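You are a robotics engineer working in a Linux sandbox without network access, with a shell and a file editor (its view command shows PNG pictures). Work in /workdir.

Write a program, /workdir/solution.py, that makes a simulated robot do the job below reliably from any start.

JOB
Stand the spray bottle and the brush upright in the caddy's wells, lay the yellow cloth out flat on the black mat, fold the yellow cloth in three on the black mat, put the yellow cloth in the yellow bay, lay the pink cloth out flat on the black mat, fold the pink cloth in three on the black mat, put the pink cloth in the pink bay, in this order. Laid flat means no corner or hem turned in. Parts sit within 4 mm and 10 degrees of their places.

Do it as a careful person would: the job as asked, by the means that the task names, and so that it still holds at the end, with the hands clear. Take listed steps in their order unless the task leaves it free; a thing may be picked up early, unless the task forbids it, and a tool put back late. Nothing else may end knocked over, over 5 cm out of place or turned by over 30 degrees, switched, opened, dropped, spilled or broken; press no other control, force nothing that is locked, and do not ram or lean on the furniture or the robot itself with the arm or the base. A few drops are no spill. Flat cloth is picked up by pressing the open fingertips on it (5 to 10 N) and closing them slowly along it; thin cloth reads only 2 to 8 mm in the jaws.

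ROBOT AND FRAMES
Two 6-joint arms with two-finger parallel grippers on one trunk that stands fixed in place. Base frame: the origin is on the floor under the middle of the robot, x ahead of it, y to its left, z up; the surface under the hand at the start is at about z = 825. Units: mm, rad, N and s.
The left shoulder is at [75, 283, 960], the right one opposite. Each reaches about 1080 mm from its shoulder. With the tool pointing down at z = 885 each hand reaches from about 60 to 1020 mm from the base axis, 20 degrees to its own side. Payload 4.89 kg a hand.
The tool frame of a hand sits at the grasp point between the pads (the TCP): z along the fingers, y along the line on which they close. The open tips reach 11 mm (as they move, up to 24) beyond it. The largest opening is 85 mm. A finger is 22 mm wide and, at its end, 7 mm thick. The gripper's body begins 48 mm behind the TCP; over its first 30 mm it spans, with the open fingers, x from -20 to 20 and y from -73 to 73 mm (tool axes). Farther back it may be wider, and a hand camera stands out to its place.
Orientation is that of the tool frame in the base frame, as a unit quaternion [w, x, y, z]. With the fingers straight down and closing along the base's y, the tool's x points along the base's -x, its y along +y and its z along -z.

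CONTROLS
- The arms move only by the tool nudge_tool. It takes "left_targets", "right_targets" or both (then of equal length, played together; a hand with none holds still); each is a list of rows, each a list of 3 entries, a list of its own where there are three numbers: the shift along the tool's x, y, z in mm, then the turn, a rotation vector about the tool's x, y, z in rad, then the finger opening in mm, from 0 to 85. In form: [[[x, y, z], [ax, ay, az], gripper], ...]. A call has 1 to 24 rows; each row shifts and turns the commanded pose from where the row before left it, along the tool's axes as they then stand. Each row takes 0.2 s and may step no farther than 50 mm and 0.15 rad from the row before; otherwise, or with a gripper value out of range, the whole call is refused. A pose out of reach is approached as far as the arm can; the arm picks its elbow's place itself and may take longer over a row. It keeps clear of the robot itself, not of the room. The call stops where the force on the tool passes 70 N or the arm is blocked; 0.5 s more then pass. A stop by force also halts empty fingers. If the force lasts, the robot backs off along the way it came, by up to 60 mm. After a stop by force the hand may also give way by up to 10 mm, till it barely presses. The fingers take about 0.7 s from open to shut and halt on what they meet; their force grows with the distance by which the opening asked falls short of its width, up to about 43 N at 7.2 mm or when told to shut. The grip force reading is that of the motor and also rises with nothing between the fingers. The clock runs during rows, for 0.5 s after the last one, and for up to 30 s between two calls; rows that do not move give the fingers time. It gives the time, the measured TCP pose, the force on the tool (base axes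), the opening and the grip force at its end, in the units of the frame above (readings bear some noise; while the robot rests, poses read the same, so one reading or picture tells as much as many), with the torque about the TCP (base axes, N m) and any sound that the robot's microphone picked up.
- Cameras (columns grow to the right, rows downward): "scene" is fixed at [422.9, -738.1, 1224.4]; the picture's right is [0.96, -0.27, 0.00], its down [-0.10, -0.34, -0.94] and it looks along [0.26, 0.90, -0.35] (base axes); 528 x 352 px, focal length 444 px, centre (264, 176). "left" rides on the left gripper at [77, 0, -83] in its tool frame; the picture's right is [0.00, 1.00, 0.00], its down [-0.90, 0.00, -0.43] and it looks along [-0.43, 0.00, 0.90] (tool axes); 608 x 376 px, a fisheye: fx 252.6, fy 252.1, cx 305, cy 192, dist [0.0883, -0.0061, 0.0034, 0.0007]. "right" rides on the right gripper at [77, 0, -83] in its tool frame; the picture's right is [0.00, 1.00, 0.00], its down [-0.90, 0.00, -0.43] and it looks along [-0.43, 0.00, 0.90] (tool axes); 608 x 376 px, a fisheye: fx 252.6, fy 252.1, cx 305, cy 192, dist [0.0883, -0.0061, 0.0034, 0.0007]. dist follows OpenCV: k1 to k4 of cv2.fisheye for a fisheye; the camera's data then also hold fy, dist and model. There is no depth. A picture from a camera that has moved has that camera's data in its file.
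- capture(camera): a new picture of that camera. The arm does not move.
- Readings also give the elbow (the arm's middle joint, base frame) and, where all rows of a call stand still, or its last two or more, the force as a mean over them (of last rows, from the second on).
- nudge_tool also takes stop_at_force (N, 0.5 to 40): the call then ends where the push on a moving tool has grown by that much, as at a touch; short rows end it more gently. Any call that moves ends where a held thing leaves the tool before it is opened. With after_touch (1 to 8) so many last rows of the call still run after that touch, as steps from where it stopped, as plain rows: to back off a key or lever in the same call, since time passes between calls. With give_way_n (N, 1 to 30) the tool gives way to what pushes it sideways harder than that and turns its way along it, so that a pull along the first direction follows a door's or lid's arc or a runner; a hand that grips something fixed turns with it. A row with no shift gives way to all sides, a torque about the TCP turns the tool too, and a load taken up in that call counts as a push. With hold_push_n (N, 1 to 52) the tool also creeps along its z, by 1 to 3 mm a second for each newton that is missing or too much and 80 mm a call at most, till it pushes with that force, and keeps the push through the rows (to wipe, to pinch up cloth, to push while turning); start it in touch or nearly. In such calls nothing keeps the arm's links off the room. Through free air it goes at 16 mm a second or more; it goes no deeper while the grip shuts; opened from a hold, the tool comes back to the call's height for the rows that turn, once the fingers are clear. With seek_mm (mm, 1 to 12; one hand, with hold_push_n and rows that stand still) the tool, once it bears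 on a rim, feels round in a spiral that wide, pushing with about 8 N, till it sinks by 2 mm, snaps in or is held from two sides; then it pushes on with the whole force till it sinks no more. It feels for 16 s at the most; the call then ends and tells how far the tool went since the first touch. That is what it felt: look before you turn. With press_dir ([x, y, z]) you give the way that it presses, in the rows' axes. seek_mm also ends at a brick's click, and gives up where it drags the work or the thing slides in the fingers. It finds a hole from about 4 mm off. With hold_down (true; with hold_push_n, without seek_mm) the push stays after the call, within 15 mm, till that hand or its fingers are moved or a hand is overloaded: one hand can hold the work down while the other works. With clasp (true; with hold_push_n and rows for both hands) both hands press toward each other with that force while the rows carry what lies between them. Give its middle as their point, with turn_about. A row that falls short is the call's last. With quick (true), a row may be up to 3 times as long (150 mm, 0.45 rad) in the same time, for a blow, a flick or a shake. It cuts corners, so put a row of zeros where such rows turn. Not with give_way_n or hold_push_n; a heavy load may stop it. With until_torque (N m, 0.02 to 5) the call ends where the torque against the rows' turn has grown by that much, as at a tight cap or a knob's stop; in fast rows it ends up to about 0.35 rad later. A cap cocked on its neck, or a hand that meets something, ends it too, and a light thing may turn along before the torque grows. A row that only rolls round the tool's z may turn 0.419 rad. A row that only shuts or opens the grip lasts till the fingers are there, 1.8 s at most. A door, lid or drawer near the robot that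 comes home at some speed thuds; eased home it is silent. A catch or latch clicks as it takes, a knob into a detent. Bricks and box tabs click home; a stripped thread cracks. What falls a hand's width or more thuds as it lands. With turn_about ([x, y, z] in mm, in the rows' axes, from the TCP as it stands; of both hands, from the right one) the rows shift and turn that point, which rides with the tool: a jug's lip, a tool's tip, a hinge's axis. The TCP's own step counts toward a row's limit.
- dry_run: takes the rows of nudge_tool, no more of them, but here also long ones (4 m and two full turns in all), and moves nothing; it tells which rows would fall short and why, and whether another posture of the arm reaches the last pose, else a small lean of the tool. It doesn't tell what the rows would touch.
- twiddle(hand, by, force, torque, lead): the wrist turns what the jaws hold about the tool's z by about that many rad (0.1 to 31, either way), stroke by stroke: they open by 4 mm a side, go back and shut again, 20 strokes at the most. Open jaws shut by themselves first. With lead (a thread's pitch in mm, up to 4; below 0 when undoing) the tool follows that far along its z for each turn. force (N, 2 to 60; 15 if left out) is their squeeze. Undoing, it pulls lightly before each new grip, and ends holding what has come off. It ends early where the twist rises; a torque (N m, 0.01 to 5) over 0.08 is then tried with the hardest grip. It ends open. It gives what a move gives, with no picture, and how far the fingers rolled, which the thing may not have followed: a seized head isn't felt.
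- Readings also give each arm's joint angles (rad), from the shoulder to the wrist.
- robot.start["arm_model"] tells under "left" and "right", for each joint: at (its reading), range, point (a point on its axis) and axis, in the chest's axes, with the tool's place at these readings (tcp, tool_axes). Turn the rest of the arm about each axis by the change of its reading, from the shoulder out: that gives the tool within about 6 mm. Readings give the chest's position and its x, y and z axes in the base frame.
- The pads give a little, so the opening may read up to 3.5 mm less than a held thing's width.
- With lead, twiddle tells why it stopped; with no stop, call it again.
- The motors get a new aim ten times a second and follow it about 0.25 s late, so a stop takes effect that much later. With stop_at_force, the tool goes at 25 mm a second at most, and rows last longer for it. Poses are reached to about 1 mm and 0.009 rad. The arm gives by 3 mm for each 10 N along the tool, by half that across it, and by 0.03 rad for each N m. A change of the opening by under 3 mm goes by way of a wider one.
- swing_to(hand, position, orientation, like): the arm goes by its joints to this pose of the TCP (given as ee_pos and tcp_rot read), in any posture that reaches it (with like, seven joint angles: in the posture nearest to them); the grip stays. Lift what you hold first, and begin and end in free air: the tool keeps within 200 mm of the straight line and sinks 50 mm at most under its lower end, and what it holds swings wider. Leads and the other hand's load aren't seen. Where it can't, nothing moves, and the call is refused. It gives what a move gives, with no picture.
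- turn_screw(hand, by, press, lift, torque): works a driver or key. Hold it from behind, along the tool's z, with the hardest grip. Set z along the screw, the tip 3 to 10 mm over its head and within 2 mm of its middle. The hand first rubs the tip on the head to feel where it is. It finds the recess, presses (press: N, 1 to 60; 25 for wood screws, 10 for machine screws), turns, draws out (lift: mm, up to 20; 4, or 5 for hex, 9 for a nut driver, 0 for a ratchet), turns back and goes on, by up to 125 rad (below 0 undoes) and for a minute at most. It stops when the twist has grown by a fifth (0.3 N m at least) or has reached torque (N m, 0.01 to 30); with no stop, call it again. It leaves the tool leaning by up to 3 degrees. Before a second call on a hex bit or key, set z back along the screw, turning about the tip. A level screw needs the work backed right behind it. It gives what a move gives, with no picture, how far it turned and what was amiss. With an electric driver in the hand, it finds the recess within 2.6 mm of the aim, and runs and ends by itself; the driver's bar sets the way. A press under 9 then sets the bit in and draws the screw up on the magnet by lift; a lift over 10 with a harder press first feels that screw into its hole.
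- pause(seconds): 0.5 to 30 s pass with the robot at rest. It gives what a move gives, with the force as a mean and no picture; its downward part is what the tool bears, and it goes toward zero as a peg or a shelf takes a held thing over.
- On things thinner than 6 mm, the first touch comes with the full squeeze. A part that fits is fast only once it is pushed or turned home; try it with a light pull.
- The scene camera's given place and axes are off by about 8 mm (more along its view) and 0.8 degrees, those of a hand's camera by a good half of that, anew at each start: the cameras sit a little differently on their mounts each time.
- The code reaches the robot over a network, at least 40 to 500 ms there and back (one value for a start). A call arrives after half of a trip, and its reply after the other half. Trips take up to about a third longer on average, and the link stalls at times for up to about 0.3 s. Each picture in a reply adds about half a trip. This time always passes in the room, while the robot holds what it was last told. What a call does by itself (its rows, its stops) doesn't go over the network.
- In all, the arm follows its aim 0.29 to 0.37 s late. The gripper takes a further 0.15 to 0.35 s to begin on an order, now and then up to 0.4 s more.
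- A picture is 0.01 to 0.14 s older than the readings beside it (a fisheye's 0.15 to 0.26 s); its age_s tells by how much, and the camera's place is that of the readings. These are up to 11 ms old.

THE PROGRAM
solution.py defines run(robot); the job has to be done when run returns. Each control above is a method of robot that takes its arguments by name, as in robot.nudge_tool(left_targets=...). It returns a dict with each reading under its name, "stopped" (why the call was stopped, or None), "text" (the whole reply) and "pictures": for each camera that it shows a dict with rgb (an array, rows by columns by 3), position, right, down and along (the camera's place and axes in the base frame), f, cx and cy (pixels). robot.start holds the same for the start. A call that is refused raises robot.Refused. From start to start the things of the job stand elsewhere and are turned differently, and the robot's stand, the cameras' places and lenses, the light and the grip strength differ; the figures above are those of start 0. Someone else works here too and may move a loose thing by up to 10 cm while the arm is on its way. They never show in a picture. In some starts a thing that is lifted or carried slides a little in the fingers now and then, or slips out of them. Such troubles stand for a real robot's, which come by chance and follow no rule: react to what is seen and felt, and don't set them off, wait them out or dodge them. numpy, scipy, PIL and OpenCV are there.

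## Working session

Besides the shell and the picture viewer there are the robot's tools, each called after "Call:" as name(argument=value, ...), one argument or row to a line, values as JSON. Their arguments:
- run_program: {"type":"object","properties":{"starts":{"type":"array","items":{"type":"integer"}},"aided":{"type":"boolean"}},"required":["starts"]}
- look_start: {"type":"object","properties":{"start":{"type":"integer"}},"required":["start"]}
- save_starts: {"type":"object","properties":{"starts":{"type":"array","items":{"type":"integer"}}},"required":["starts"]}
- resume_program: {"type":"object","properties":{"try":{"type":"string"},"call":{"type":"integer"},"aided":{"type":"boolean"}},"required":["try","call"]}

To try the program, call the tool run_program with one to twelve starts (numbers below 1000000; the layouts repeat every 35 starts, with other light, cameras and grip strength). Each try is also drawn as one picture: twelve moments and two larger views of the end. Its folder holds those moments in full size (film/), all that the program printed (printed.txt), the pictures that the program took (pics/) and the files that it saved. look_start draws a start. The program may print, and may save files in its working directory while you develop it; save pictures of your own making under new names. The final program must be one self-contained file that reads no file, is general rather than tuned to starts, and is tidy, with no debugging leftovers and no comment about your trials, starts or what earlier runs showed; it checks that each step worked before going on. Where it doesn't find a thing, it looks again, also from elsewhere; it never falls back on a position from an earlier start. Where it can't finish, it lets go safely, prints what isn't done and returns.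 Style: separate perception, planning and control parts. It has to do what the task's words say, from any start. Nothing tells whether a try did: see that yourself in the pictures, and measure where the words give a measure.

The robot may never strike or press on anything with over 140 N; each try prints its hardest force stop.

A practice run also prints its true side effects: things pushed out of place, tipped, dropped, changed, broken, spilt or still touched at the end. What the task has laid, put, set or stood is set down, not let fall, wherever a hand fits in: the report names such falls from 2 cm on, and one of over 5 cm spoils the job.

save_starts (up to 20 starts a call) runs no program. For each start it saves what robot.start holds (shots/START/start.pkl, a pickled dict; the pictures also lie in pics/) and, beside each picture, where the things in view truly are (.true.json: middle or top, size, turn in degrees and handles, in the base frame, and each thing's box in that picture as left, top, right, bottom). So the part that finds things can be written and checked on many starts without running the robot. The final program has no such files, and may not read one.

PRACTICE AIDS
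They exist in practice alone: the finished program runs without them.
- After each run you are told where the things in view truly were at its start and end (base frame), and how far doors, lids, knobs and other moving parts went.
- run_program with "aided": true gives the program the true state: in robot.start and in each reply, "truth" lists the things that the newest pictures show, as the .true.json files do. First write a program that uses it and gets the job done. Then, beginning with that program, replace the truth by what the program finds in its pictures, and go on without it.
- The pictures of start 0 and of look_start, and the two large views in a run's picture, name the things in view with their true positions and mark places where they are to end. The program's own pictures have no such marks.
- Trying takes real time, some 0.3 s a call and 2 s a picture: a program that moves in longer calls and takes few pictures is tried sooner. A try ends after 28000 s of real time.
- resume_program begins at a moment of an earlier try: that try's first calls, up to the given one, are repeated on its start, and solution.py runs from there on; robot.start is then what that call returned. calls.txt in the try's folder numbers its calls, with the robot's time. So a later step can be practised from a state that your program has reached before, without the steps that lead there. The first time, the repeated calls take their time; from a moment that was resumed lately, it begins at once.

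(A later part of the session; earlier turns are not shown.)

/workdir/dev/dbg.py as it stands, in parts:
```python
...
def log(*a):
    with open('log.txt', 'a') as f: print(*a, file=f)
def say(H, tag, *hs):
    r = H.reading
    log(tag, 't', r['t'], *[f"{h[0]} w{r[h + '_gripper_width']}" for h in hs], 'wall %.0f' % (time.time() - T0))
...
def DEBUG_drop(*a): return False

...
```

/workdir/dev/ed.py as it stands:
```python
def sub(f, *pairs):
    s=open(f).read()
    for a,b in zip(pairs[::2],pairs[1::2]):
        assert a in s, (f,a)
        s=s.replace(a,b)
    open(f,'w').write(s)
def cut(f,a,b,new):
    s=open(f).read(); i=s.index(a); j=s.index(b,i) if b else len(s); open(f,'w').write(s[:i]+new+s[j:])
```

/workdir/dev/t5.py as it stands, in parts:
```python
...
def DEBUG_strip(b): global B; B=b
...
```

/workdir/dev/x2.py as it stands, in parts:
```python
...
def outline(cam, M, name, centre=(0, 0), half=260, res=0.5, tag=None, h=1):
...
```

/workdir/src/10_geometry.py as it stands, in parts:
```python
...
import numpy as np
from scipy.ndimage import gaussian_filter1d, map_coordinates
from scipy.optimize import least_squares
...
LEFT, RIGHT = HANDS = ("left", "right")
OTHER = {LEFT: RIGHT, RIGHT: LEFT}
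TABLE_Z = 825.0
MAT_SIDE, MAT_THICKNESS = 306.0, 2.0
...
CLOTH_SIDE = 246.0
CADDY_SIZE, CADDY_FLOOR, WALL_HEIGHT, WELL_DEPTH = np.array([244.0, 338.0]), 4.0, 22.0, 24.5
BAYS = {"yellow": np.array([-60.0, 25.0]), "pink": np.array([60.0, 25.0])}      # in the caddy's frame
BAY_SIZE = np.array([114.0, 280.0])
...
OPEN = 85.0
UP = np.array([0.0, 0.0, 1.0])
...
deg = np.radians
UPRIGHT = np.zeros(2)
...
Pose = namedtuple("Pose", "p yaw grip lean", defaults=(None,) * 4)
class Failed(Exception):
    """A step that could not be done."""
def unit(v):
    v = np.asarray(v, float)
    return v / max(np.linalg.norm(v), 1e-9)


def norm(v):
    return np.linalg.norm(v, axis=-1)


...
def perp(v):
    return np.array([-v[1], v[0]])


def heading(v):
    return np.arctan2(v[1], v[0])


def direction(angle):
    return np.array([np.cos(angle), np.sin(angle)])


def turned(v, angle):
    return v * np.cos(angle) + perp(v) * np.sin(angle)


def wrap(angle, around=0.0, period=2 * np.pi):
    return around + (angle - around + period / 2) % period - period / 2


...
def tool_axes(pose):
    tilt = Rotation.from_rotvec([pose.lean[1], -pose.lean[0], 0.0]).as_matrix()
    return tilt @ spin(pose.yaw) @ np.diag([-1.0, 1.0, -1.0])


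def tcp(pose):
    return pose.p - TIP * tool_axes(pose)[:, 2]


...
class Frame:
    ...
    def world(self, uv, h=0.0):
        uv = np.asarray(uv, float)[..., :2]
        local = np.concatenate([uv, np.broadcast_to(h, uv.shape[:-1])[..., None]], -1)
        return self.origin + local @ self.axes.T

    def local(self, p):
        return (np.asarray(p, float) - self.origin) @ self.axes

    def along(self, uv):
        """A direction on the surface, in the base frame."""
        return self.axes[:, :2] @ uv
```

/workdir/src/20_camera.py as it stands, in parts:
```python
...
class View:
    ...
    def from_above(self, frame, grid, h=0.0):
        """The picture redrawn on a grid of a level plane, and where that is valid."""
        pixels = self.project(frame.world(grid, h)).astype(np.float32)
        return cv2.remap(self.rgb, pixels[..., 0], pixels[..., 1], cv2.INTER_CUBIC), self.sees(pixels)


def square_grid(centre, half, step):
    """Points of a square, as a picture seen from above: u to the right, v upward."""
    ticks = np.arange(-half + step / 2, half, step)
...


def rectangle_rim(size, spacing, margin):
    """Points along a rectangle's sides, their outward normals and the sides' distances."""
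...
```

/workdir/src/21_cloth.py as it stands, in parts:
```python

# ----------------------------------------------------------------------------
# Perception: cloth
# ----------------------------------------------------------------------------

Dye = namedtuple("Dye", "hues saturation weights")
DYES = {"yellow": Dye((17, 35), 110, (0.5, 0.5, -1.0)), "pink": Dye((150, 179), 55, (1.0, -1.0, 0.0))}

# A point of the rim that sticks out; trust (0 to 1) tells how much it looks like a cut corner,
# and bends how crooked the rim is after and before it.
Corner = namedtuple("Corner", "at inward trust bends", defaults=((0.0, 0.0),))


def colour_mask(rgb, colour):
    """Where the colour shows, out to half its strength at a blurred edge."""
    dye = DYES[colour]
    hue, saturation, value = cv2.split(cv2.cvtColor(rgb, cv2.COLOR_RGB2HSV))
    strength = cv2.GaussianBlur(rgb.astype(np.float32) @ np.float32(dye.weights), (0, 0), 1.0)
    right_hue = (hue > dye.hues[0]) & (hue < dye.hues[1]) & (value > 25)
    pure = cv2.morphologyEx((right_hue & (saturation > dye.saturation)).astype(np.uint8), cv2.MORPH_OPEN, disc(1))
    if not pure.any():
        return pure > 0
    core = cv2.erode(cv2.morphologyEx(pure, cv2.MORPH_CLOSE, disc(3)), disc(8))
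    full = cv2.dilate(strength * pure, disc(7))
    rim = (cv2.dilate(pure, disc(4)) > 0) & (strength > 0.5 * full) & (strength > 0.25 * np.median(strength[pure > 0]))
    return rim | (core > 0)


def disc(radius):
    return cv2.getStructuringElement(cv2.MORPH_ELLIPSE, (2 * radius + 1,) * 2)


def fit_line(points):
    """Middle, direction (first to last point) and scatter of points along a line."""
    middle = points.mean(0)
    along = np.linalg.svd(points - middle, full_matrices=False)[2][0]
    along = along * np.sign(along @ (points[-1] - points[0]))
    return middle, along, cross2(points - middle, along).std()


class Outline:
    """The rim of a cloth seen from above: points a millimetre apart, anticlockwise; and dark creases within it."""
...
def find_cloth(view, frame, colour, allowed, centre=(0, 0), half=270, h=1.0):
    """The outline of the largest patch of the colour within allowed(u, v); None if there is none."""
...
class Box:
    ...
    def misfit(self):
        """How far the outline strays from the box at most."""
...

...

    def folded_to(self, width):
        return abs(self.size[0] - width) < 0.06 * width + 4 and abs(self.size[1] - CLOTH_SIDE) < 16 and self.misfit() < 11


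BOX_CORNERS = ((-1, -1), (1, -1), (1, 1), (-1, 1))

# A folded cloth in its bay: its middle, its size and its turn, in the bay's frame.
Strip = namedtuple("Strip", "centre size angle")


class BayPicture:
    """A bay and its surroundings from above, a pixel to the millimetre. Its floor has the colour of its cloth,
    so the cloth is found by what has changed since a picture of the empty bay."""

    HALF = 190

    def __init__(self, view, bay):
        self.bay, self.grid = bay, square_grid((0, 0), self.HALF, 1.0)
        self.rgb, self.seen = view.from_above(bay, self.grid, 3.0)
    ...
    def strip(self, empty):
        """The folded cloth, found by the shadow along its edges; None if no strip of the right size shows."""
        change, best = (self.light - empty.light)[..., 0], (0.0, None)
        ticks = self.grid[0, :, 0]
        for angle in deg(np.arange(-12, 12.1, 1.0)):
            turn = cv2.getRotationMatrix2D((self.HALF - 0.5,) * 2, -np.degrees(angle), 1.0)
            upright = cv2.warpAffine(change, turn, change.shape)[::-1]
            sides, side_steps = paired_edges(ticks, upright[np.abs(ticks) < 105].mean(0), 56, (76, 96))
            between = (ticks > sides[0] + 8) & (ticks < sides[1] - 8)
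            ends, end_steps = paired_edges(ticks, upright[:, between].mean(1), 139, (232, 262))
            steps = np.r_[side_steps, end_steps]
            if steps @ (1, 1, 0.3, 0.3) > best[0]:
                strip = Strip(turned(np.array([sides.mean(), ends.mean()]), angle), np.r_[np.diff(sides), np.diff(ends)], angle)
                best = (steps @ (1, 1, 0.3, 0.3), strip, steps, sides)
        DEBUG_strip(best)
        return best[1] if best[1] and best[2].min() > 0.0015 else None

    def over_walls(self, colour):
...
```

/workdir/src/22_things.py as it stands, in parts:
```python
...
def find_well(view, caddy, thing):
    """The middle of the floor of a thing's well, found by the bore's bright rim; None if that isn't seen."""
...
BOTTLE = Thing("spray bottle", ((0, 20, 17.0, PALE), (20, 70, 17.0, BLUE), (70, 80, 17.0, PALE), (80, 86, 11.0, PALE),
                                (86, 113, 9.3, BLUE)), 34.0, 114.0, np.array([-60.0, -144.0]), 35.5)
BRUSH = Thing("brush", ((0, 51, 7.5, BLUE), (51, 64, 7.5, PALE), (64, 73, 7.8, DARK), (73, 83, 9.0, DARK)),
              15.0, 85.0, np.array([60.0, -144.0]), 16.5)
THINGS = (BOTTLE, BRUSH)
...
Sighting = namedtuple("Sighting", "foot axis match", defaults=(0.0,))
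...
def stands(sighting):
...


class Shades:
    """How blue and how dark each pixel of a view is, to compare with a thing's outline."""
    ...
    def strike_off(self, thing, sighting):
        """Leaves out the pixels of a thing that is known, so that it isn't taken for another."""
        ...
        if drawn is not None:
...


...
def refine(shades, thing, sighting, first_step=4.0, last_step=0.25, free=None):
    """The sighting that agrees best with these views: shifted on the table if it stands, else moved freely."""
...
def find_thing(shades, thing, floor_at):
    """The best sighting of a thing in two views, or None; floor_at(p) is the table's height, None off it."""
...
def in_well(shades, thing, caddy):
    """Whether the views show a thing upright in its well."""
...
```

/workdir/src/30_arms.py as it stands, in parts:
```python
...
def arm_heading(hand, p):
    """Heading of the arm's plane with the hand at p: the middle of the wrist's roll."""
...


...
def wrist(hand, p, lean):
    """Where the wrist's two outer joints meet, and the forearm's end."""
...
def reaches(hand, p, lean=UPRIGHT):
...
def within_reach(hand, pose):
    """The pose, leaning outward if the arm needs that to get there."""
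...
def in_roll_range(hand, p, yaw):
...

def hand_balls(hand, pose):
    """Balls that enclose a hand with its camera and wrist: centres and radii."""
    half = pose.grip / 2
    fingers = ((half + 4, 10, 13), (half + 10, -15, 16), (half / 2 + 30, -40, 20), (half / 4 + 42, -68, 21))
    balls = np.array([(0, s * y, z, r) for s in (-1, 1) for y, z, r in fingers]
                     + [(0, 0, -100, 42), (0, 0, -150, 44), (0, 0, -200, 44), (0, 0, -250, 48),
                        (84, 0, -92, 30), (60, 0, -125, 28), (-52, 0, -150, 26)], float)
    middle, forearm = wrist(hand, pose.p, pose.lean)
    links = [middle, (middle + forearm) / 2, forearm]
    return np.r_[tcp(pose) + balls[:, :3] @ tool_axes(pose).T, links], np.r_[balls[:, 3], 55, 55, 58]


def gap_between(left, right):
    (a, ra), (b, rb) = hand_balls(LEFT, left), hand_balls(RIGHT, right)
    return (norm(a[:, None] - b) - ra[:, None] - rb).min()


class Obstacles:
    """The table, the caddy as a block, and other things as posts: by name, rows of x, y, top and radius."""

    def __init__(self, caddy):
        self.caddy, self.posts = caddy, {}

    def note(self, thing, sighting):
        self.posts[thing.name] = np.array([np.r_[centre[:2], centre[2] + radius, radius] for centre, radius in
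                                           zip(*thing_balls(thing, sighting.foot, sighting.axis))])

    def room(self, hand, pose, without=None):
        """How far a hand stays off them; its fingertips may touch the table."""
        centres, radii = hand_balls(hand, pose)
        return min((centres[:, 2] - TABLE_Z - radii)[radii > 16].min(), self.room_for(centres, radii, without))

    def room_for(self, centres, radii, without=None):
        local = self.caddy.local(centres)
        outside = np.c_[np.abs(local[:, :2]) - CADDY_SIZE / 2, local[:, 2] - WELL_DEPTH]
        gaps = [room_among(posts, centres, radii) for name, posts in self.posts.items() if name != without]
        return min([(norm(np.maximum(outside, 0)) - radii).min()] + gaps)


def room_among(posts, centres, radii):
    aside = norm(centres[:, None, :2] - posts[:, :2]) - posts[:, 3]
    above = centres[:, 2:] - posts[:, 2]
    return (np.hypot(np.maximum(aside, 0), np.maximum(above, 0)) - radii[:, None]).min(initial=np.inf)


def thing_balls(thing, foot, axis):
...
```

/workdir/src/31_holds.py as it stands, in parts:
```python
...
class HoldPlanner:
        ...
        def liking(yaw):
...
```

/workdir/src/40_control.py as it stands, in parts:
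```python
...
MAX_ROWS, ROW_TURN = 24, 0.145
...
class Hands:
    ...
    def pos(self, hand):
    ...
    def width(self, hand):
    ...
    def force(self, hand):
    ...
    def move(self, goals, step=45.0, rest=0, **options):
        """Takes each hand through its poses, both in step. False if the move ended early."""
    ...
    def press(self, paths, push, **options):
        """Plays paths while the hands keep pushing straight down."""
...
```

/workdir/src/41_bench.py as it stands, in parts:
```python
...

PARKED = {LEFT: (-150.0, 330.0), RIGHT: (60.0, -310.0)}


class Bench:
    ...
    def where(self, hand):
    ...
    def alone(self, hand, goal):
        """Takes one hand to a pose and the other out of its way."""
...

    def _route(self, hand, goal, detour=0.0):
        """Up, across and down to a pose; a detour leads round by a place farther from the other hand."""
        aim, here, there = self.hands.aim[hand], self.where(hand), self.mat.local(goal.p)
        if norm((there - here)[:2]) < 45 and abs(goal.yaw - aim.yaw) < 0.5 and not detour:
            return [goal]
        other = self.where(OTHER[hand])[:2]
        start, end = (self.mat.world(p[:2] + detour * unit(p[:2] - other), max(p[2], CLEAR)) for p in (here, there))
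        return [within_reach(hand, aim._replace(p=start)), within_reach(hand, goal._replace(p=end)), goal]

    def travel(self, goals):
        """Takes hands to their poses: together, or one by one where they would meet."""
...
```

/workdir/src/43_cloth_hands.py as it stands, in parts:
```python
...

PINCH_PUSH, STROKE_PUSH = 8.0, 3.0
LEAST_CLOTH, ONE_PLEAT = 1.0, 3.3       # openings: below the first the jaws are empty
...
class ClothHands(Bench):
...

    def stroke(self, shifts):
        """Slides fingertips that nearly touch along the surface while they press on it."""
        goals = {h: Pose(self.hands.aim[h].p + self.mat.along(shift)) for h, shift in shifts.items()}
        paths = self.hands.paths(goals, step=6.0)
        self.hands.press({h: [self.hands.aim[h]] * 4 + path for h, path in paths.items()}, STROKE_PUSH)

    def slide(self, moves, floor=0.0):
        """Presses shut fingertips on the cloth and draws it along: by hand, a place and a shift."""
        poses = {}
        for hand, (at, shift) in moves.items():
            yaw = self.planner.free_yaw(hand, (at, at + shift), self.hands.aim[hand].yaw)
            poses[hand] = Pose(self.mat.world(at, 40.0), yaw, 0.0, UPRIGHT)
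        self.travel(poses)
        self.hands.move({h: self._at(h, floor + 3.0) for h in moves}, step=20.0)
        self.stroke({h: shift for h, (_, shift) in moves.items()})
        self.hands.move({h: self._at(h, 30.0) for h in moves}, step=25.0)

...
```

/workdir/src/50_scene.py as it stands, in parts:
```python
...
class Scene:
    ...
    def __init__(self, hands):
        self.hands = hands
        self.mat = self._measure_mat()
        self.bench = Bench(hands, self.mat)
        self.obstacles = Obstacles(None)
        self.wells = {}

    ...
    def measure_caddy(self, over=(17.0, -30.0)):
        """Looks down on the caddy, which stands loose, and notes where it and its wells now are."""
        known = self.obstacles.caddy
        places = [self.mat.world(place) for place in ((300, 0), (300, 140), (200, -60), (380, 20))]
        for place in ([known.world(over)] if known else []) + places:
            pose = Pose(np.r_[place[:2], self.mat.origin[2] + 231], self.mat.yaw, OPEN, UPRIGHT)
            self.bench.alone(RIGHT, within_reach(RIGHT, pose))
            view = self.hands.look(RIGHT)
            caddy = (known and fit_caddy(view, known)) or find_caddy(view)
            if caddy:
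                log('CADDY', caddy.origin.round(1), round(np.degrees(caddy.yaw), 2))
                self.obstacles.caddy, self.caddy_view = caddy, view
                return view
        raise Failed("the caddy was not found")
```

```bash
cd /workdir && python3 - <<'E'
import sys; sys.path.insert(0,'dev')
from ed import *
sub('src/21_cloth.py', '''        change, best = (self.light - empty.light)[..., 0], (0.0, None)
''','''        change, options = (self.light - empty.light)[..., 0], []
''','''            steps = np.r_[side_steps, end_steps]
            if steps @ (1, 1, 0.3, 0.3) > best[0]:
                strip = Strip(turned(np.array([sides.mean(), ends.mean()]), angle), np.r_[np.diff(sides), np.diff(ends)], angle)
                best = (steps @ (1, 1, 0.3, 0.3), strip, steps, sides)
        DEBUG_strip(best)
        return best[1] if best[1] and best[2].min() > 0.0015 else None
''','''            options.append((np.r_[side_steps, end_steps], Strip(turned(np.array([sides.mean(), ends.mean()]), angle), angle)))
        steps, strip = max(options, key=lambda option: option[0] @ (1, 1, 0.3, 0.3))
        log('   strip', strip, (steps * 1000).round())
        return strip if steps.mean() > 0.014 and steps[1:].min() > 0.005 else None
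''','''# A folded cloth in its bay: its middle, its size and its turn, in the bay's frame.
Strip = namedtuple("Strip", "centre size angle")''','''# A folded cloth in its bay: its middle and its turn, in the bay's frame.
Strip = namedtuple("Strip", "centre angle")''',
'''    def folded_to(self, width):
        return abs(self.size[0] - width) < 0.06 * width + 4 and abs(self.size[1] - CLOTH_SIDE) < 16 and self.misfit() < 11
''','''    def folded_to(self, width):
        slack = 0.06 * width + 6
        return abs(self.size[0] - width) < slack and abs(self.size[1] - CLOTH_SIDE) < 16 and self.misfit() < slack + 1
''',
'''class BayPicture:''','''def trailing(view, mat, colour, u):
    """How far cloth that hangs from the hands, on the mat's line at u, reaches out behind them."""
    grid = square_grid((0, 0), MAT_SIDE / 2, 1.0)
    rgb, seen = view.from_above(mat, grid)
    behind = u - grid[colour_mask(rgb * seen[..., None], colour), 0]
    return np.sort(behind)[-200] if len(behind) > 200 else 0.0


class BayPicture:''')

f='src/30_arms.py'
cut(f,'def hand_balls','def gap_between','''def hand_balls(hand, pose):
    """Balls that enclose a hand with its camera and wrist: centres and radii."""
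    half = pose.grip / 2
    finger = [(s * x, y, z, r) for s in (-1, 1) for x, y, z, r in ((6.5, half + 3.5, 19, 4.5), (5, half + 5, 7, 7))]
    finger += [(0, half + 10, -15, 16), (0, half / 2 + 30, -40, 20), (0, half / 4 + 42, -68, 21)]
    balls = np.array([(x, s * y, z, r) for s in (-1, 1) for x, y, z, r in finger]
                     + [(0, 0, -100, 42), (0, 0, -150, 44), (0, 0, -200, 44), (0, 0, -250, 48),
                        (84, 0, -92, 30), (60, 0, -125, 28), (-52, 0, -150, 26)], float)
    middle, forearm = wrist(hand, pose.p, pose.lean)
    links = [middle, (middle + forearm) / 2, forearm]
    return np.r_[tcp(pose) + balls[:, :3] @ tool_axes(pose).T, links], np.r_[balls[:, 3], 55, 55, 58]


''')
cut(f,'class Obstacles','def room_among','''class Obstacles:
    """The table, and what stands on it as posts: by name, rows of x, y, top and radius."""

    def __init__(self):
        self.caddy, self.posts = None, {}

    def note_caddy(self, caddy):
        rim = rectangle_rim(BAY_SIZE + 6, 4.0, 0.0)[0]
        walls = [np.r_[caddy.world(p + bay, WALL_HEIGHT), 3.0] for bay in BAYS.values() for p in rim]
        wells = [np.r_[caddy.world(thing.well, WELL_HEIGHT), thing.bore / 2 + 4] for thing in THINGS]
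        self.caddy, self.posts["caddy"] = caddy, np.array(walls + wells)

    def note(self, thing, sighting):
        self.posts[thing.name] = np.array([np.r_[centre[:2], centre[2] + radius, radius] for centre, radius in
                                           zip(*thing_balls(thing, sighting.foot, sighting.axis))])

    def room(self, hand, pose, without=None):
        """How far a hand stays off them; its fingertips may touch the table."""
        centres, radii = hand_balls(hand, pose)
        return min((centres[:, 2] - TABLE_Z - radii)[radii > 16].min(), self.room_for(centres, radii, without))

    def room_for(self, centres, radii, without=None):
        return min(room_among(posts, centres, radii) for name, posts in self.posts.items() if name != without)


''')
sub(f,'''    return (np.hypot(np.maximum(aside, 0), np.maximum(above, 0)) - radii[:, None]).min(initial=np.inf)''',
'''    apart = np.hypot(np.maximum(aside, 0), np.maximum(above, 0)) + np.minimum(np.maximum(aside, above), 0)
    return (apart - radii[:, None]).min(initial=np.inf)''')
sub('src/10_geometry.py','''CADDY_SIZE, CADDY_FLOOR, WALL_HEIGHT, WELL_DEPTH = np.array([244.0, 338.0]), 4.0, 22.0, 24.5
''','''CADDY_SIZE, CADDY_FLOOR = np.array([244.0, 338.0]), 4.0
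WALL_HEIGHT, WELL_HEIGHT, WELL_DEPTH = 22.0, 28.0, 24.5         # over the caddy's floor
''')

open('src/31_holds.py','w').write('''

# ----------------------------------------------------------------------------
# Planning: how the bottle and the brush are held and carried
# ----------------------------------------------------------------------------

# The left hand's hold on a standing thing: the fingertips' height on it, the fingers' angle to it (below 0
# with the camera on the upper side), and the opening that the hand comes with.
Hold = namedtuple("Hold", "height tilt opening")
HOLDS = {BOTTLE.name: [Hold(48.0, deg(tilt), 70.0) for tilt in (0, -20, -30)],
         BRUSH.name: [Hold(36.0, deg(tilt), 50.0) for tilt in (-30, -36, -42)]}
# Any hand's grasp on a thing in any place: how far along it and how far below its axis the fingertips go,
# and the hand's yaw, its tilt along that yaw and its opening.
Grasp = namedtuple("Grasp", "hand along depth yaw tilt opening")
RIGHTING_TILT = deg(45)
CLEAR = 140.0                   # height at which the fingers pass over everything on the table
YAWS = deg(np.arange(-360, 361, 10.0))
LIFTS = (16.0, 32.0, 48.0, 70.0, 100.0, 135.0)
SPARE_PLACES = ((20.0, 20.0), (-50.0, 90.0), (60.0, -50.0))


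def holding_pose(hold, foot, yaw):
    """The hand's pose with that hold on a thing that stands on foot."""
    lean = hold.tilt * direction(yaw)
    return Pose(foot + np.r_[8 * lean, hold.height], yaw, hold.opening, lean)


def grasping_pose(grasp, sighting):
    """The hand's pose with that grasp on a thing, closing square to the way it leans."""
    yaw = grasp.yaw if stands(sighting) else wrap(heading(sighting.axis), grasp.yaw, np.pi)
    p = sighting.foot + grasp.along * sighting.axis - grasp.depth * UP
    p[2] = max(p[2], TABLE_Z + CADDY_FLOOR) + 11 * np.sin(abs(grasp.tilt))
    return Pose(p, yaw, grasp.opening, grasp.tilt * direction(yaw))


def raised(pose, by):
    return pose._replace(p=pose.p + by * UP)


def within_arm(hand, pose, rise):
    """Whether the arm takes up a pose, and the same one so much higher."""
    return all(in_roll_range(hand, p.p, p.yaw) and reaches(hand, p.p, p.lean) for p in (pose, raised(pose, rise)))


class HoldPlanner:
    """Chooses holds and headings that the arms reach, with the most room round the hand."""

    def __init__(self, mat, obstacles):
        self.mat, self.obstacles, self.heaps = mat, obstacles, np.zeros((0, 4))

    def _best_yaw(self, thing, hold, foot, liking):
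        poses = [holding_pose(hold, foot, yaw) for yaw in YAWS]
        options = [(self.obstacles.room(LEFT, pose, thing.name), pose) for pose in poses if within_arm(LEFT, pose, 60.0)]
        return max([(min(room, 18.0) + liking(pose), pose.yaw) for room, pose in options if room > 2], default=(0, None))[1]

    def to_well(self, thing, foot, well):
        """The hold in which to take a standing thing to its well, and the yaws at both ends; None if there is none."""
        for hold in HOLDS[thing.name]:
            end = self._best_yaw(thing, hold, well, lambda pose: -2 * abs(pose.yaw - arm_heading(LEFT, well)))
            start = None if end is None else self._best_yaw(
                thing, hold, foot,
                lambda pose: 0.5 * min(room_among(self.heaps, *hand_balls(LEFT, pose)), 10.0) - 1.5 * abs(pose.yaw - end))
            if start is not None:
                return hold, start, end
        return None

    def carrying(self, thing, hold, start, end):
        """The way of an upright thing from one foot and yaw to another: low over what is beneath, and slow at its end."""
        length = norm(end[0] - start[0])
        count = int(length / 12 + abs(end[1] - start[1]) / ROW_TURN) + 2
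        places = [(start[0][:2] * (1 - t) + end[0][:2] * t, start[1] * (1 - t) + end[1] * t) for t in np.linspace(0, 1, count)]

        def clear(place, yaw, lift):
            foot = np.r_[place, TABLE_Z + lift]
            load = thing_balls(thing, foot, UP)
            return min(self.obstacles.room(LEFT, holding_pose(hold, foot, yaw), thing.name) + 6,
                       self.obstacles.room_for(*load, thing.name), room_among(self.heaps, *load)) > 14
        lifts = [next((lift for lift in LIFTS if clear(*place, lift)), LIFTS[-1]) for place in places]
        lifts = maximum_filter1d(lifts, 9)
        kept = [k for k in range(count) if k % 2 == 0 or (count - 1 - k) * length / count < 130]
        return [holding_pose(hold, np.r_[places[k][0], TABLE_Z + lifts[k]], places[k][1])._replace(grip=0.0) for k in kept]

    def righting(self, thing, sighting):
        """The left hand's grasp on a lying thing from which a quarter turn stands it up; None if there is none."""
        yaw = wrap(heading(sighting.axis), arm_heading(LEFT, sighting.foot))
        grasp = Grasp(LEFT, 0.45 * thing.length, thing.width / 2 - 2, yaw, -RIGHTING_TILT, thing.width + 26)
        pose = grasping_pose(grasp, sighting)
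        fits = abs(sighting.axis[2]) < 0.15 and within_arm(LEFT, pose, 130.0) and self.obstacles.room(LEFT, pose, thing.name) > 0
        return grasp if fits else None

    def fetching(self, thing, sighting):
        """The grasp from above with most room for the fingers, and that room."""
        hand = RIGHT if self.mat.local(sighting.foot)[1] < 150 else LEFT
        yaws = YAWS[::3] if stands(sighting) else heading(sighting.axis) + np.pi * np.arange(-2, 3)
        depths = (0.0,) if sighting.axis[2] > 0.7 else (thing.width / 2 - 2, 3.0) + (-6.0,) * (thing is BOTTLE)
        options = []
        for share, depth, yaw, tilt, play in product((0.45, 0.6, 0.25), depths, yaws, deg([0, -25, 25]), (22, 9)):
            grasp = Grasp(hand, share * thing.length, depth, yaw, tilt, thing.width + play)
            pose = grasping_pose(grasp, sighting)
            if within_arm(hand, pose, 90.0):
                room = self.obstacles.room(hand, pose, thing.name)
                merit = (min(room, 4.0) + 0.1 * depth + 0.08 * play - 4 * abs(share - 0.45) - 3 * abs(tilt)
                         - 0.2 * abs(yaw - arm_heading(hand, pose.p)))
                options.append((merit, grasp, room))
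        if not options:
            raise Failed(f"the {thing.name} is out of reach")
        return max(options, key=lambda option: option[0])[1:]

    def rolling(self, thing, sighting, grasp):
        """The level way in which a lying thing has most room to be rolled."""
        aside = np.r_[perp(unit(sighting.axis[:2])), 0.0]
        return max((aside, -aside), key=lambda way: self.obstacles.room(
            grasp.hand, grasping_pose(grasp, sighting._replace(foot=sighting.foot + 25 * way)), thing.name))

    def setting_aside(self, hand, thing, pose, axis, upright):
        """The pose on a free part of the mat for a hand that took a thing with this axis in that pose.

        It leaves the thing upright, or else lying across the left arm's way, from where that can right it.
        """
        spare = max((self.mat.world(place) for place in SPARE_PLACES),
                    key=lambda p: min(self.obstacles.room_for(p[None], np.zeros(1), thing.name), 110.0))
        ahead = direction(pose.yaw)
        pitch = np.arctan2(axis[:2] @ ahead, axis[2])
        tilt = pose.lean @ ahead + pitch - (0.0 if upright else np.copysign(np.pi / 2, pitch))
        yaws = YAWS if upright else arm_heading(LEFT, spare) + np.pi * np.arange(-2.5, 3)
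        poses = [Pose(spare + 11 * np.sin(abs(tilt)) * UP, yaw, 0.0, tilt * direction(yaw)) for yaw in yaws]
        return max(poses, key=lambda p: (within_arm(hand, p, CLEAR), self.obstacles.room(hand, raised(p, 35.0), thing.name) > 5,
                                         -abs(p.yaw - pose.yaw)))
''')
sub('src/10_geometry.py','import gaussian_filter1d, map_coordinates','import gaussian_filter1d, map_coordinates, maximum_filter1d')

open('src/42_thing_hand.py','w').write('''

# ----------------------------------------------------------------------------
# Control: handling the bottle and the brush
# ----------------------------------------------------------------------------

class ThingHand(Bench):
    """One hand as it takes a thing, carries it and sets it down."""

    def __init__(self, hands, mat, hand, thing):
        super().__init__(hands, mat)
        self.hand, self.thing = hand, thing

    def _move(self, poses, **options):
        return self.hands.move({self.hand: poses}, **options)

    def _aim(self):
        return self.hands.aim[self.hand]

    def _height(self, pose):
        return (self.hands.pos(self.hand) - pose.p)[2]

    def has_it(self):
        """Whether the fingers are on the part of the thing that they took."""
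        return abs(self.hands.width(self.hand) - self.thing.width) < 4.5

    def holds_any(self):
        return self.hands.width(self.hand) > 8.0

    def over(self, pose, aside=0.0):
        """Goes to where the hand looks down on a pose from above everything."""
        ahead = direction(pose.yaw)
        above = np.r_[pose.p[:2] - 35 * ahead + aside * perp(ahead), self.mat.origin[2] + CLEAR]
        self.travel({self.hand: within_reach(self.hand, Pose(above, pose.yaw, OPEN, UPRIGHT))})

    def reach_down(self, pose):
        """Lowers the open hand to a pose. False if it met something on the way."""
        self._move(pose._replace(p=np.r_[pose.p[:2], self._aim().p[2]]))
        return self._move(pose, step=6.0, stop_at_force=6.0)

    def shut(self):
        openings = np.r_[np.linspace(self._aim().grip, self.thing.width - 8, 6), 0.0]
        self._move([Pose(grip=opening) for opening in openings], rest=2)
        say(self.hands, ' shut', self.hand)
        return self.has_it()

    def carry(self, poses):
        """Goes through poses. False if the thing has slid out of its hold."""
        self._move(poses, step=30.0)
        say(self.hands, ' carried', self.hand)
        return self.has_it()

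    def _lower(self, goal, step):
        """Lowers the load toward a pose, and a little past it. True if it came to bear on something."""
        self._move([raised(self._aim(), -2.0), raised(goal, -5.0)], step=step, stop_at_force=3.0)
        log('   lowered', (self.hands.pos(self.hand) - goal.p).round(1), self.hands.force(self.hand), bool(self.hands.reading['stopped']))
        return bool(self.hands.reading["stopped"])

    def insert(self, seated):
        """Stands the load in a well: from the rim, by a light push and then by feeling round. True if it is in."""
        hands, hand = self.hands, self.hand
        self._move(raised(seated, WELL_DEPTH + 15.0), step=15.0, rest=2)
        hands.aim[hand] = self._aim()._replace(p=hands.pos(hand))
        if not self._lower(seated, 2.2) and self._height(seated) < -3.5:
            return False
        in_bore = max(WELL_DEPTH - 5, self._height(seated) - 10)
        for rows, options in ((14, {}), (4, {"seek_mm": 4.0})):
            if self._height(seated) > in_bore and self.has_it():
                hands.press({hand: [self._aim()] * rows}, 5.0, **options)
                log('   pushed', options, (hands.pos(hand) - seated.p).round(1), hands.force(hand))
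        if self._height(seated) > in_bore:
            return False
        if self._height(seated) > 2.0:
            self._move(raised(self._aim(), -self._height(seated) - 3), step=2.2, stop_at_force=6.0)
            log('   sunk', (hands.pos(hand) - seated.p).round(1), hands.force(hand))
        return True

    def set_aside(self, goal):
        """Lifts the load straight up, however it hangs, takes it over a pose on the mat and lowers it to a touch."""
        aim = self._aim()
        high = aim._replace(p=np.r_[aim.p[:2], self.mat.origin[2] + CLEAR])
        self._move([within_reach(self.hand, high), raised(goal, CLEAR)], step=20.0)
        say(self.hands, ' aside', self.hand)
        if self.holds_any():
            self._lower(goal, 4.0)

    def roll(self, top, yaw, way):
        """Rolls a lying thing off a wall, by short strokes of the shut fingertips on its top."""
        for rolled in (2.0, 5.0, 9.0):
            start = Pose(top + rolled * way, yaw, 0.0, UPRIGHT)
            self.travel({self.hand: raised(start, 25.0)})
            self._move(raised(start, 3.0), step=6.0, stop_at_force=4.0)
            self.stroke({self.hand: 11.0 * (way @ self.mat.axes)[:2]})
            self._move(raised(self._aim(), 25.0))
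        self._rise()

    def let_go(self, opening):
        """Eases off the push, opens the fingers and rises clear."""
        openings = np.linspace(min(self.hands.width(self.hand), opening) - 2, opening, 6)
        self._move([Pose(self.hands.pos(self.hand) + 0.3 * UP)] + [Pose(grip=w) for w in openings], rest=2)
        self._rise()

    def _rise(self):
        self._move(within_reach(self.hand, raised(self._aim(), max(CLEAR - self.where(self.hand)[2], 0.0))), step=20.0)
''')

f='src/43_cloth_hands.py'
s=open(f).read(); a=s.index('    def stroke(self'); b=s.index('    def slide(self'); stroke=s[a:b]
open(f,'w').write(s[:a]+s[b:])
sub(f,'PINCH_PUSH, STROKE_PUSH = 8.0, 3.0','PINCH_PUSH = 8.0')
sub('src/41_bench.py','''PARKED = {LEFT: (-150.0, 330.0), RIGHT: (60.0, -310.0)}
''','''PARKED = {LEFT: (-150.0, 330.0), RIGHT: (60.0, -310.0)}
STROKE_PUSH = 3.0
''','    def _route(self', stroke+'''    def clear(self):
        """Lowers whatever the hands still hold till it bears, lets it go and parks both hands."""
        hands = self.hands
        for hand in HANDS:
            if hands.aim[hand].grip == 0 and hands.width(hand) > LEAST_CLOTH:
                hands.move({hand: Pose(self.mat.world(self.where(hand), 12.0))}, step=4.0, stop_at_force=3.0)
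                hands.move({hand: Pose(grip=min(hands.width(hand) + 25, OPEN))})
                hands.move({hand: raised(hands.aim[hand], 60.0)})
        self.travel({h: self.parked(h) for h in HANDS})

    def _route(self''')

f='src/50_scene.py'
sub(f,'Obstacles(None)\n        self.wells = {}','Obstacles()',
'''        """Looks down on the caddy, which stands loose, and notes where it and its wells now are."""''',
'''        """Looks down on the caddy, which stands loose, and notes where it now is; gives that view."""''',
'self.obstacles.caddy, self.caddy_view = caddy, view','self.obstacles.note_caddy(caddy)')

open('src/51_things_job.py','w').write('''

# ----------------------------------------------------------------------------
# The job: the bottle and the brush into their wells
# ----------------------------------------------------------------------------

GOOD_MATCH, MOST_TRIES = 0.42, 10
# Where a hand stands on the mat to look for them.
LOOKOUTS = ((LEFT, (-90, 270)), (LEFT, (-90, 360)), (LEFT, (-70, 20)), (RIGHT, (110, 0)), (LEFT, (100, 260)), (RIGHT, (400, 120)))
FAR_ASIDE = (240.0, -420.0)


class ThingsJob:
    def __init__(self, scene):
        self.scene, self.hands, self.mat, self.obstacles = scene, scene.hands, scene.mat, scene.obstacles
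        self.bench, self.planner = scene.bench, HoldPlanner(scene.mat, scene.obstacles)
        self.sightings, self.stood = {}, set()

    # Looking

    def _note(self, thing, sighting):
        self.sightings[thing.name] = sighting
        self.obstacles.note(thing, sighting)

    def _with_second(self, view, shift):
        """The shades of a view and of another one from so far along the mat."""
        aim = self.hands.aim[view.hand]
        self.hands.move({view.hand: within_reach(view.hand, aim._replace(p=aim.p + self.mat.along(shift)))})
        return [Shades(view), Shades(self.hands.look(view.hand))]

    def _spot(self, shades):
        """Notes the things that two views show outside the wells; gives their sightings by name."""
        seen = {}
        for thing in sorted(THINGS, key=lambda thing: thing.name not in self.stood):
            if thing.name not in self.stood:
                sighting = find_thing(shades, thing, self.scene.floor_at)
                log('   spot', thing.name, sighting and (sighting.foot.round(1), sighting.axis.round(2), round(float(sighting.match), 2)), DEBUG_thing(thing))
                if sighting is None or sighting.match < GOOD_MATCH:
                    continue
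                seen[thing.name] = sighting
                self._note(thing, sighting)
            for one in shades:
                one.strike_off(thing, self.sightings[thing.name])
        return seen

    def check_wells(self):
        """Looks at the caddy and notes which things stand in their wells; gives the two views."""
        shades = self._with_second(self.scene.measure_caddy(), -90 * V)
        caddy = self.obstacles.caddy
        self.stood = {thing.name for thing in THINGS if in_well(shades, thing, caddy)}
        for thing in THINGS:
            if thing.name in self.stood:
                self._note(thing, Sighting(caddy.world(thing.well), UP))
        return shades

    def _note_heaps(self, view):
        outlines = [find_cloth(view, self.mat, colour, lambda u, v: v > MAT_SIDE / 2 + 50 * (u > 150), (60, 300), h=12.0)
                    for colour in DYES]
        rims = [self.mat.world(outline.points[::12])[:, :2] for outline in outlines if outline]
        if rims:
            self.planner.heaps = np.array([(x, y, TABLE_Z + 45, 2.0) for x, y in np.concatenate(rims)])

    def _search(self, thing):
        """Looks for a thing from one place after another, till it and what may stand beside it are found."""
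        found = None
        for k, (look, (hand, place)) in enumerate(product((U, V), LOOKOUTS)):
            pose = Pose(self.mat.world(place + 50 * perp(look), 240.0), self.mat.yaw + heading(look), OPEN, UPRIGHT)
            self.bench.alone(hand, within_reach(hand, pose))
            view = self.hands.look(hand)
            if k == 0:
                self._note_heaps(view)
            found = self._spot(self._with_second(view, -100 * perp(look))).get(thing.name, found)
            if found and (len(self.sightings) == len(THINGS) or k >= 2):
                return found
        raise Failed(f"the {thing.name} was not found")

    def _look_closer(self, work, sighting, shades):
        """The sighting made exact with one more picture; None if that shows the thing gone from there."""
        shades.append(Shades(self.hands.look(work.hand)))
        near = refine(shades[-1 if stands(sighting) else 0:], work.thing, sighting, 2.0, 0.5)
        log('   near', near.foot.round(1), near.axis.round(2), round(float(near.match), 2), DEBUG_thing(work.thing))
        if near.match < 0.35:
            return None
        return refine(shades, work.thing, near, 1.0, 0.125) if norm(near.foot - sighting.foot) < 4 else near

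    # Doing

    def stand_in_well(self, thing):
        """Takes the thing from wherever it is seen to be, till it is seen to stand in its well."""
        for _ in range(MOST_TRIES):
            shades = self.check_wells()
            if thing.name in self.stood:
                return
            caddy = self.obstacles.caddy
            well = find_well(shades[0].view, caddy, thing)
            well = caddy.world(thing.well) if well is None else well
            sighting = self._spot(shades).get(thing.name) or self._search(thing)
            plan = stands(sighting) and self.planner.to_well(thing, sighting.foot, well)
            if plan:
                self._move_to_well(thing, sighting, well, *plan)
            else:
                self._move_to_mat(thing, sighting)
        raise Failed(f"the {thing.name} could not be stood in its well")

    def _take(self, work, sighting, pose_for):
        """Grips a thing, looking again over it and beside it. Gives its last sighting; None if it has none."""
        shades = []
        if not stands(sighting):
            work.over(pose_for(sighting), 60.0)
            shades.append(Shades(self.hands.look(work.hand)))
        work.over(pose_for(sighting))
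        sighting = self._look_closer(work, sighting, shades)
        if sighting is None:
            return None
        self._note(work.thing, sighting)
        pose = pose_for(sighting)
        arrived = work.reach_down(pose)
        sighting = self._look_closer(work, sighting, shades) or sighting
        log('   arrived', arrived, (self.hands.pos(work.hand) - pose.p).round(1), (pose_for(sighting).p - pose.p).round(1))
        if norm(pose_for(sighting).p - self.hands.pos(work.hand)) < (7.0 if arrived else 4.0) and work.shut():
            return sighting
        work.let_go(pose.grip)
        return None

    def _move_to_well(self, thing, sighting, well, hold, yaw, end_yaw):
        work, planner = ThingHand(self.hands, self.mat, LEFT, thing), self.planner
        log('PICK', thing.name, sighting.foot.round(1), np.degrees([hold.tilt, yaw, end_yaw]).round())
        self.bench.travel({RIGHT: self.bench.parked(RIGHT)})
        sighting = self._take(work, sighting, lambda seen: holding_pose(hold, seen.foot, yaw))
        if sighting is None:
            return
        ahead = (holding_pose(hold, sighting.foot, yaw).p - self.hands.pos(LEFT))[:2] @ direction(yaw)
        well = well - np.r_[ahead * direction(end_yaw), 0.0]
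        carried = work.carry(DEBUG_drop(self, thing, planner.carrying(thing, hold, (sighting.foot, yaw), (well, end_yaw))))
        if not (carried and work.insert(holding_pose(hold, well, end_yaw)._replace(grip=0.0))) and work.holds_any():
            work.set_aside(planner.setting_aside(LEFT, thing, self.hands.aim[LEFT], UP, True))
        work.let_go(thing.width + 22)

    def _move_to_mat(self, thing, sighting):
        """Takes a thing that lies, leans or stands awkwardly to the mat, and stands it there if the grasp allows."""
        righting = self.planner.righting(thing, sighting)
        grasp, room = (righting, np.inf) if righting else self.planner.fetching(thing, sighting)
        log('RIGHTING' if righting else 'FETCH', thing.name, grasp, round(room, 1))
        work, other = ThingHand(self.hands, self.mat, grasp.hand, thing), OTHER[grasp.hand]
        parked = self.bench.parked(other)
        self.bench.travel({other: parked._replace(p=self.mat.world(FAR_ASIDE, 200.0)) if other == RIGHT else parked})
        if room < 0 and abs(sighting.axis[2]) < 0.15:
            top = sighting.foot + 0.35 * thing.length * sighting.axis + thing.width / 2 * UP
            log('ROLL')
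            work.roll(top, grasp.yaw, self.planner.rolling(thing, sighting, grasp))
            return
        sighting = self._take(work, sighting, lambda seen: grasping_pose(grasp, seen))
        if sighting:
            upright = bool(righting) or sighting.axis[2] > 0.7
            work.set_aside(self.planner.setting_aside(grasp.hand, thing, self.hands.aim[grasp.hand], sighting.axis, upright))
            work.let_go(thing.width + 26)
''')
E
```

```text
(no output)
```

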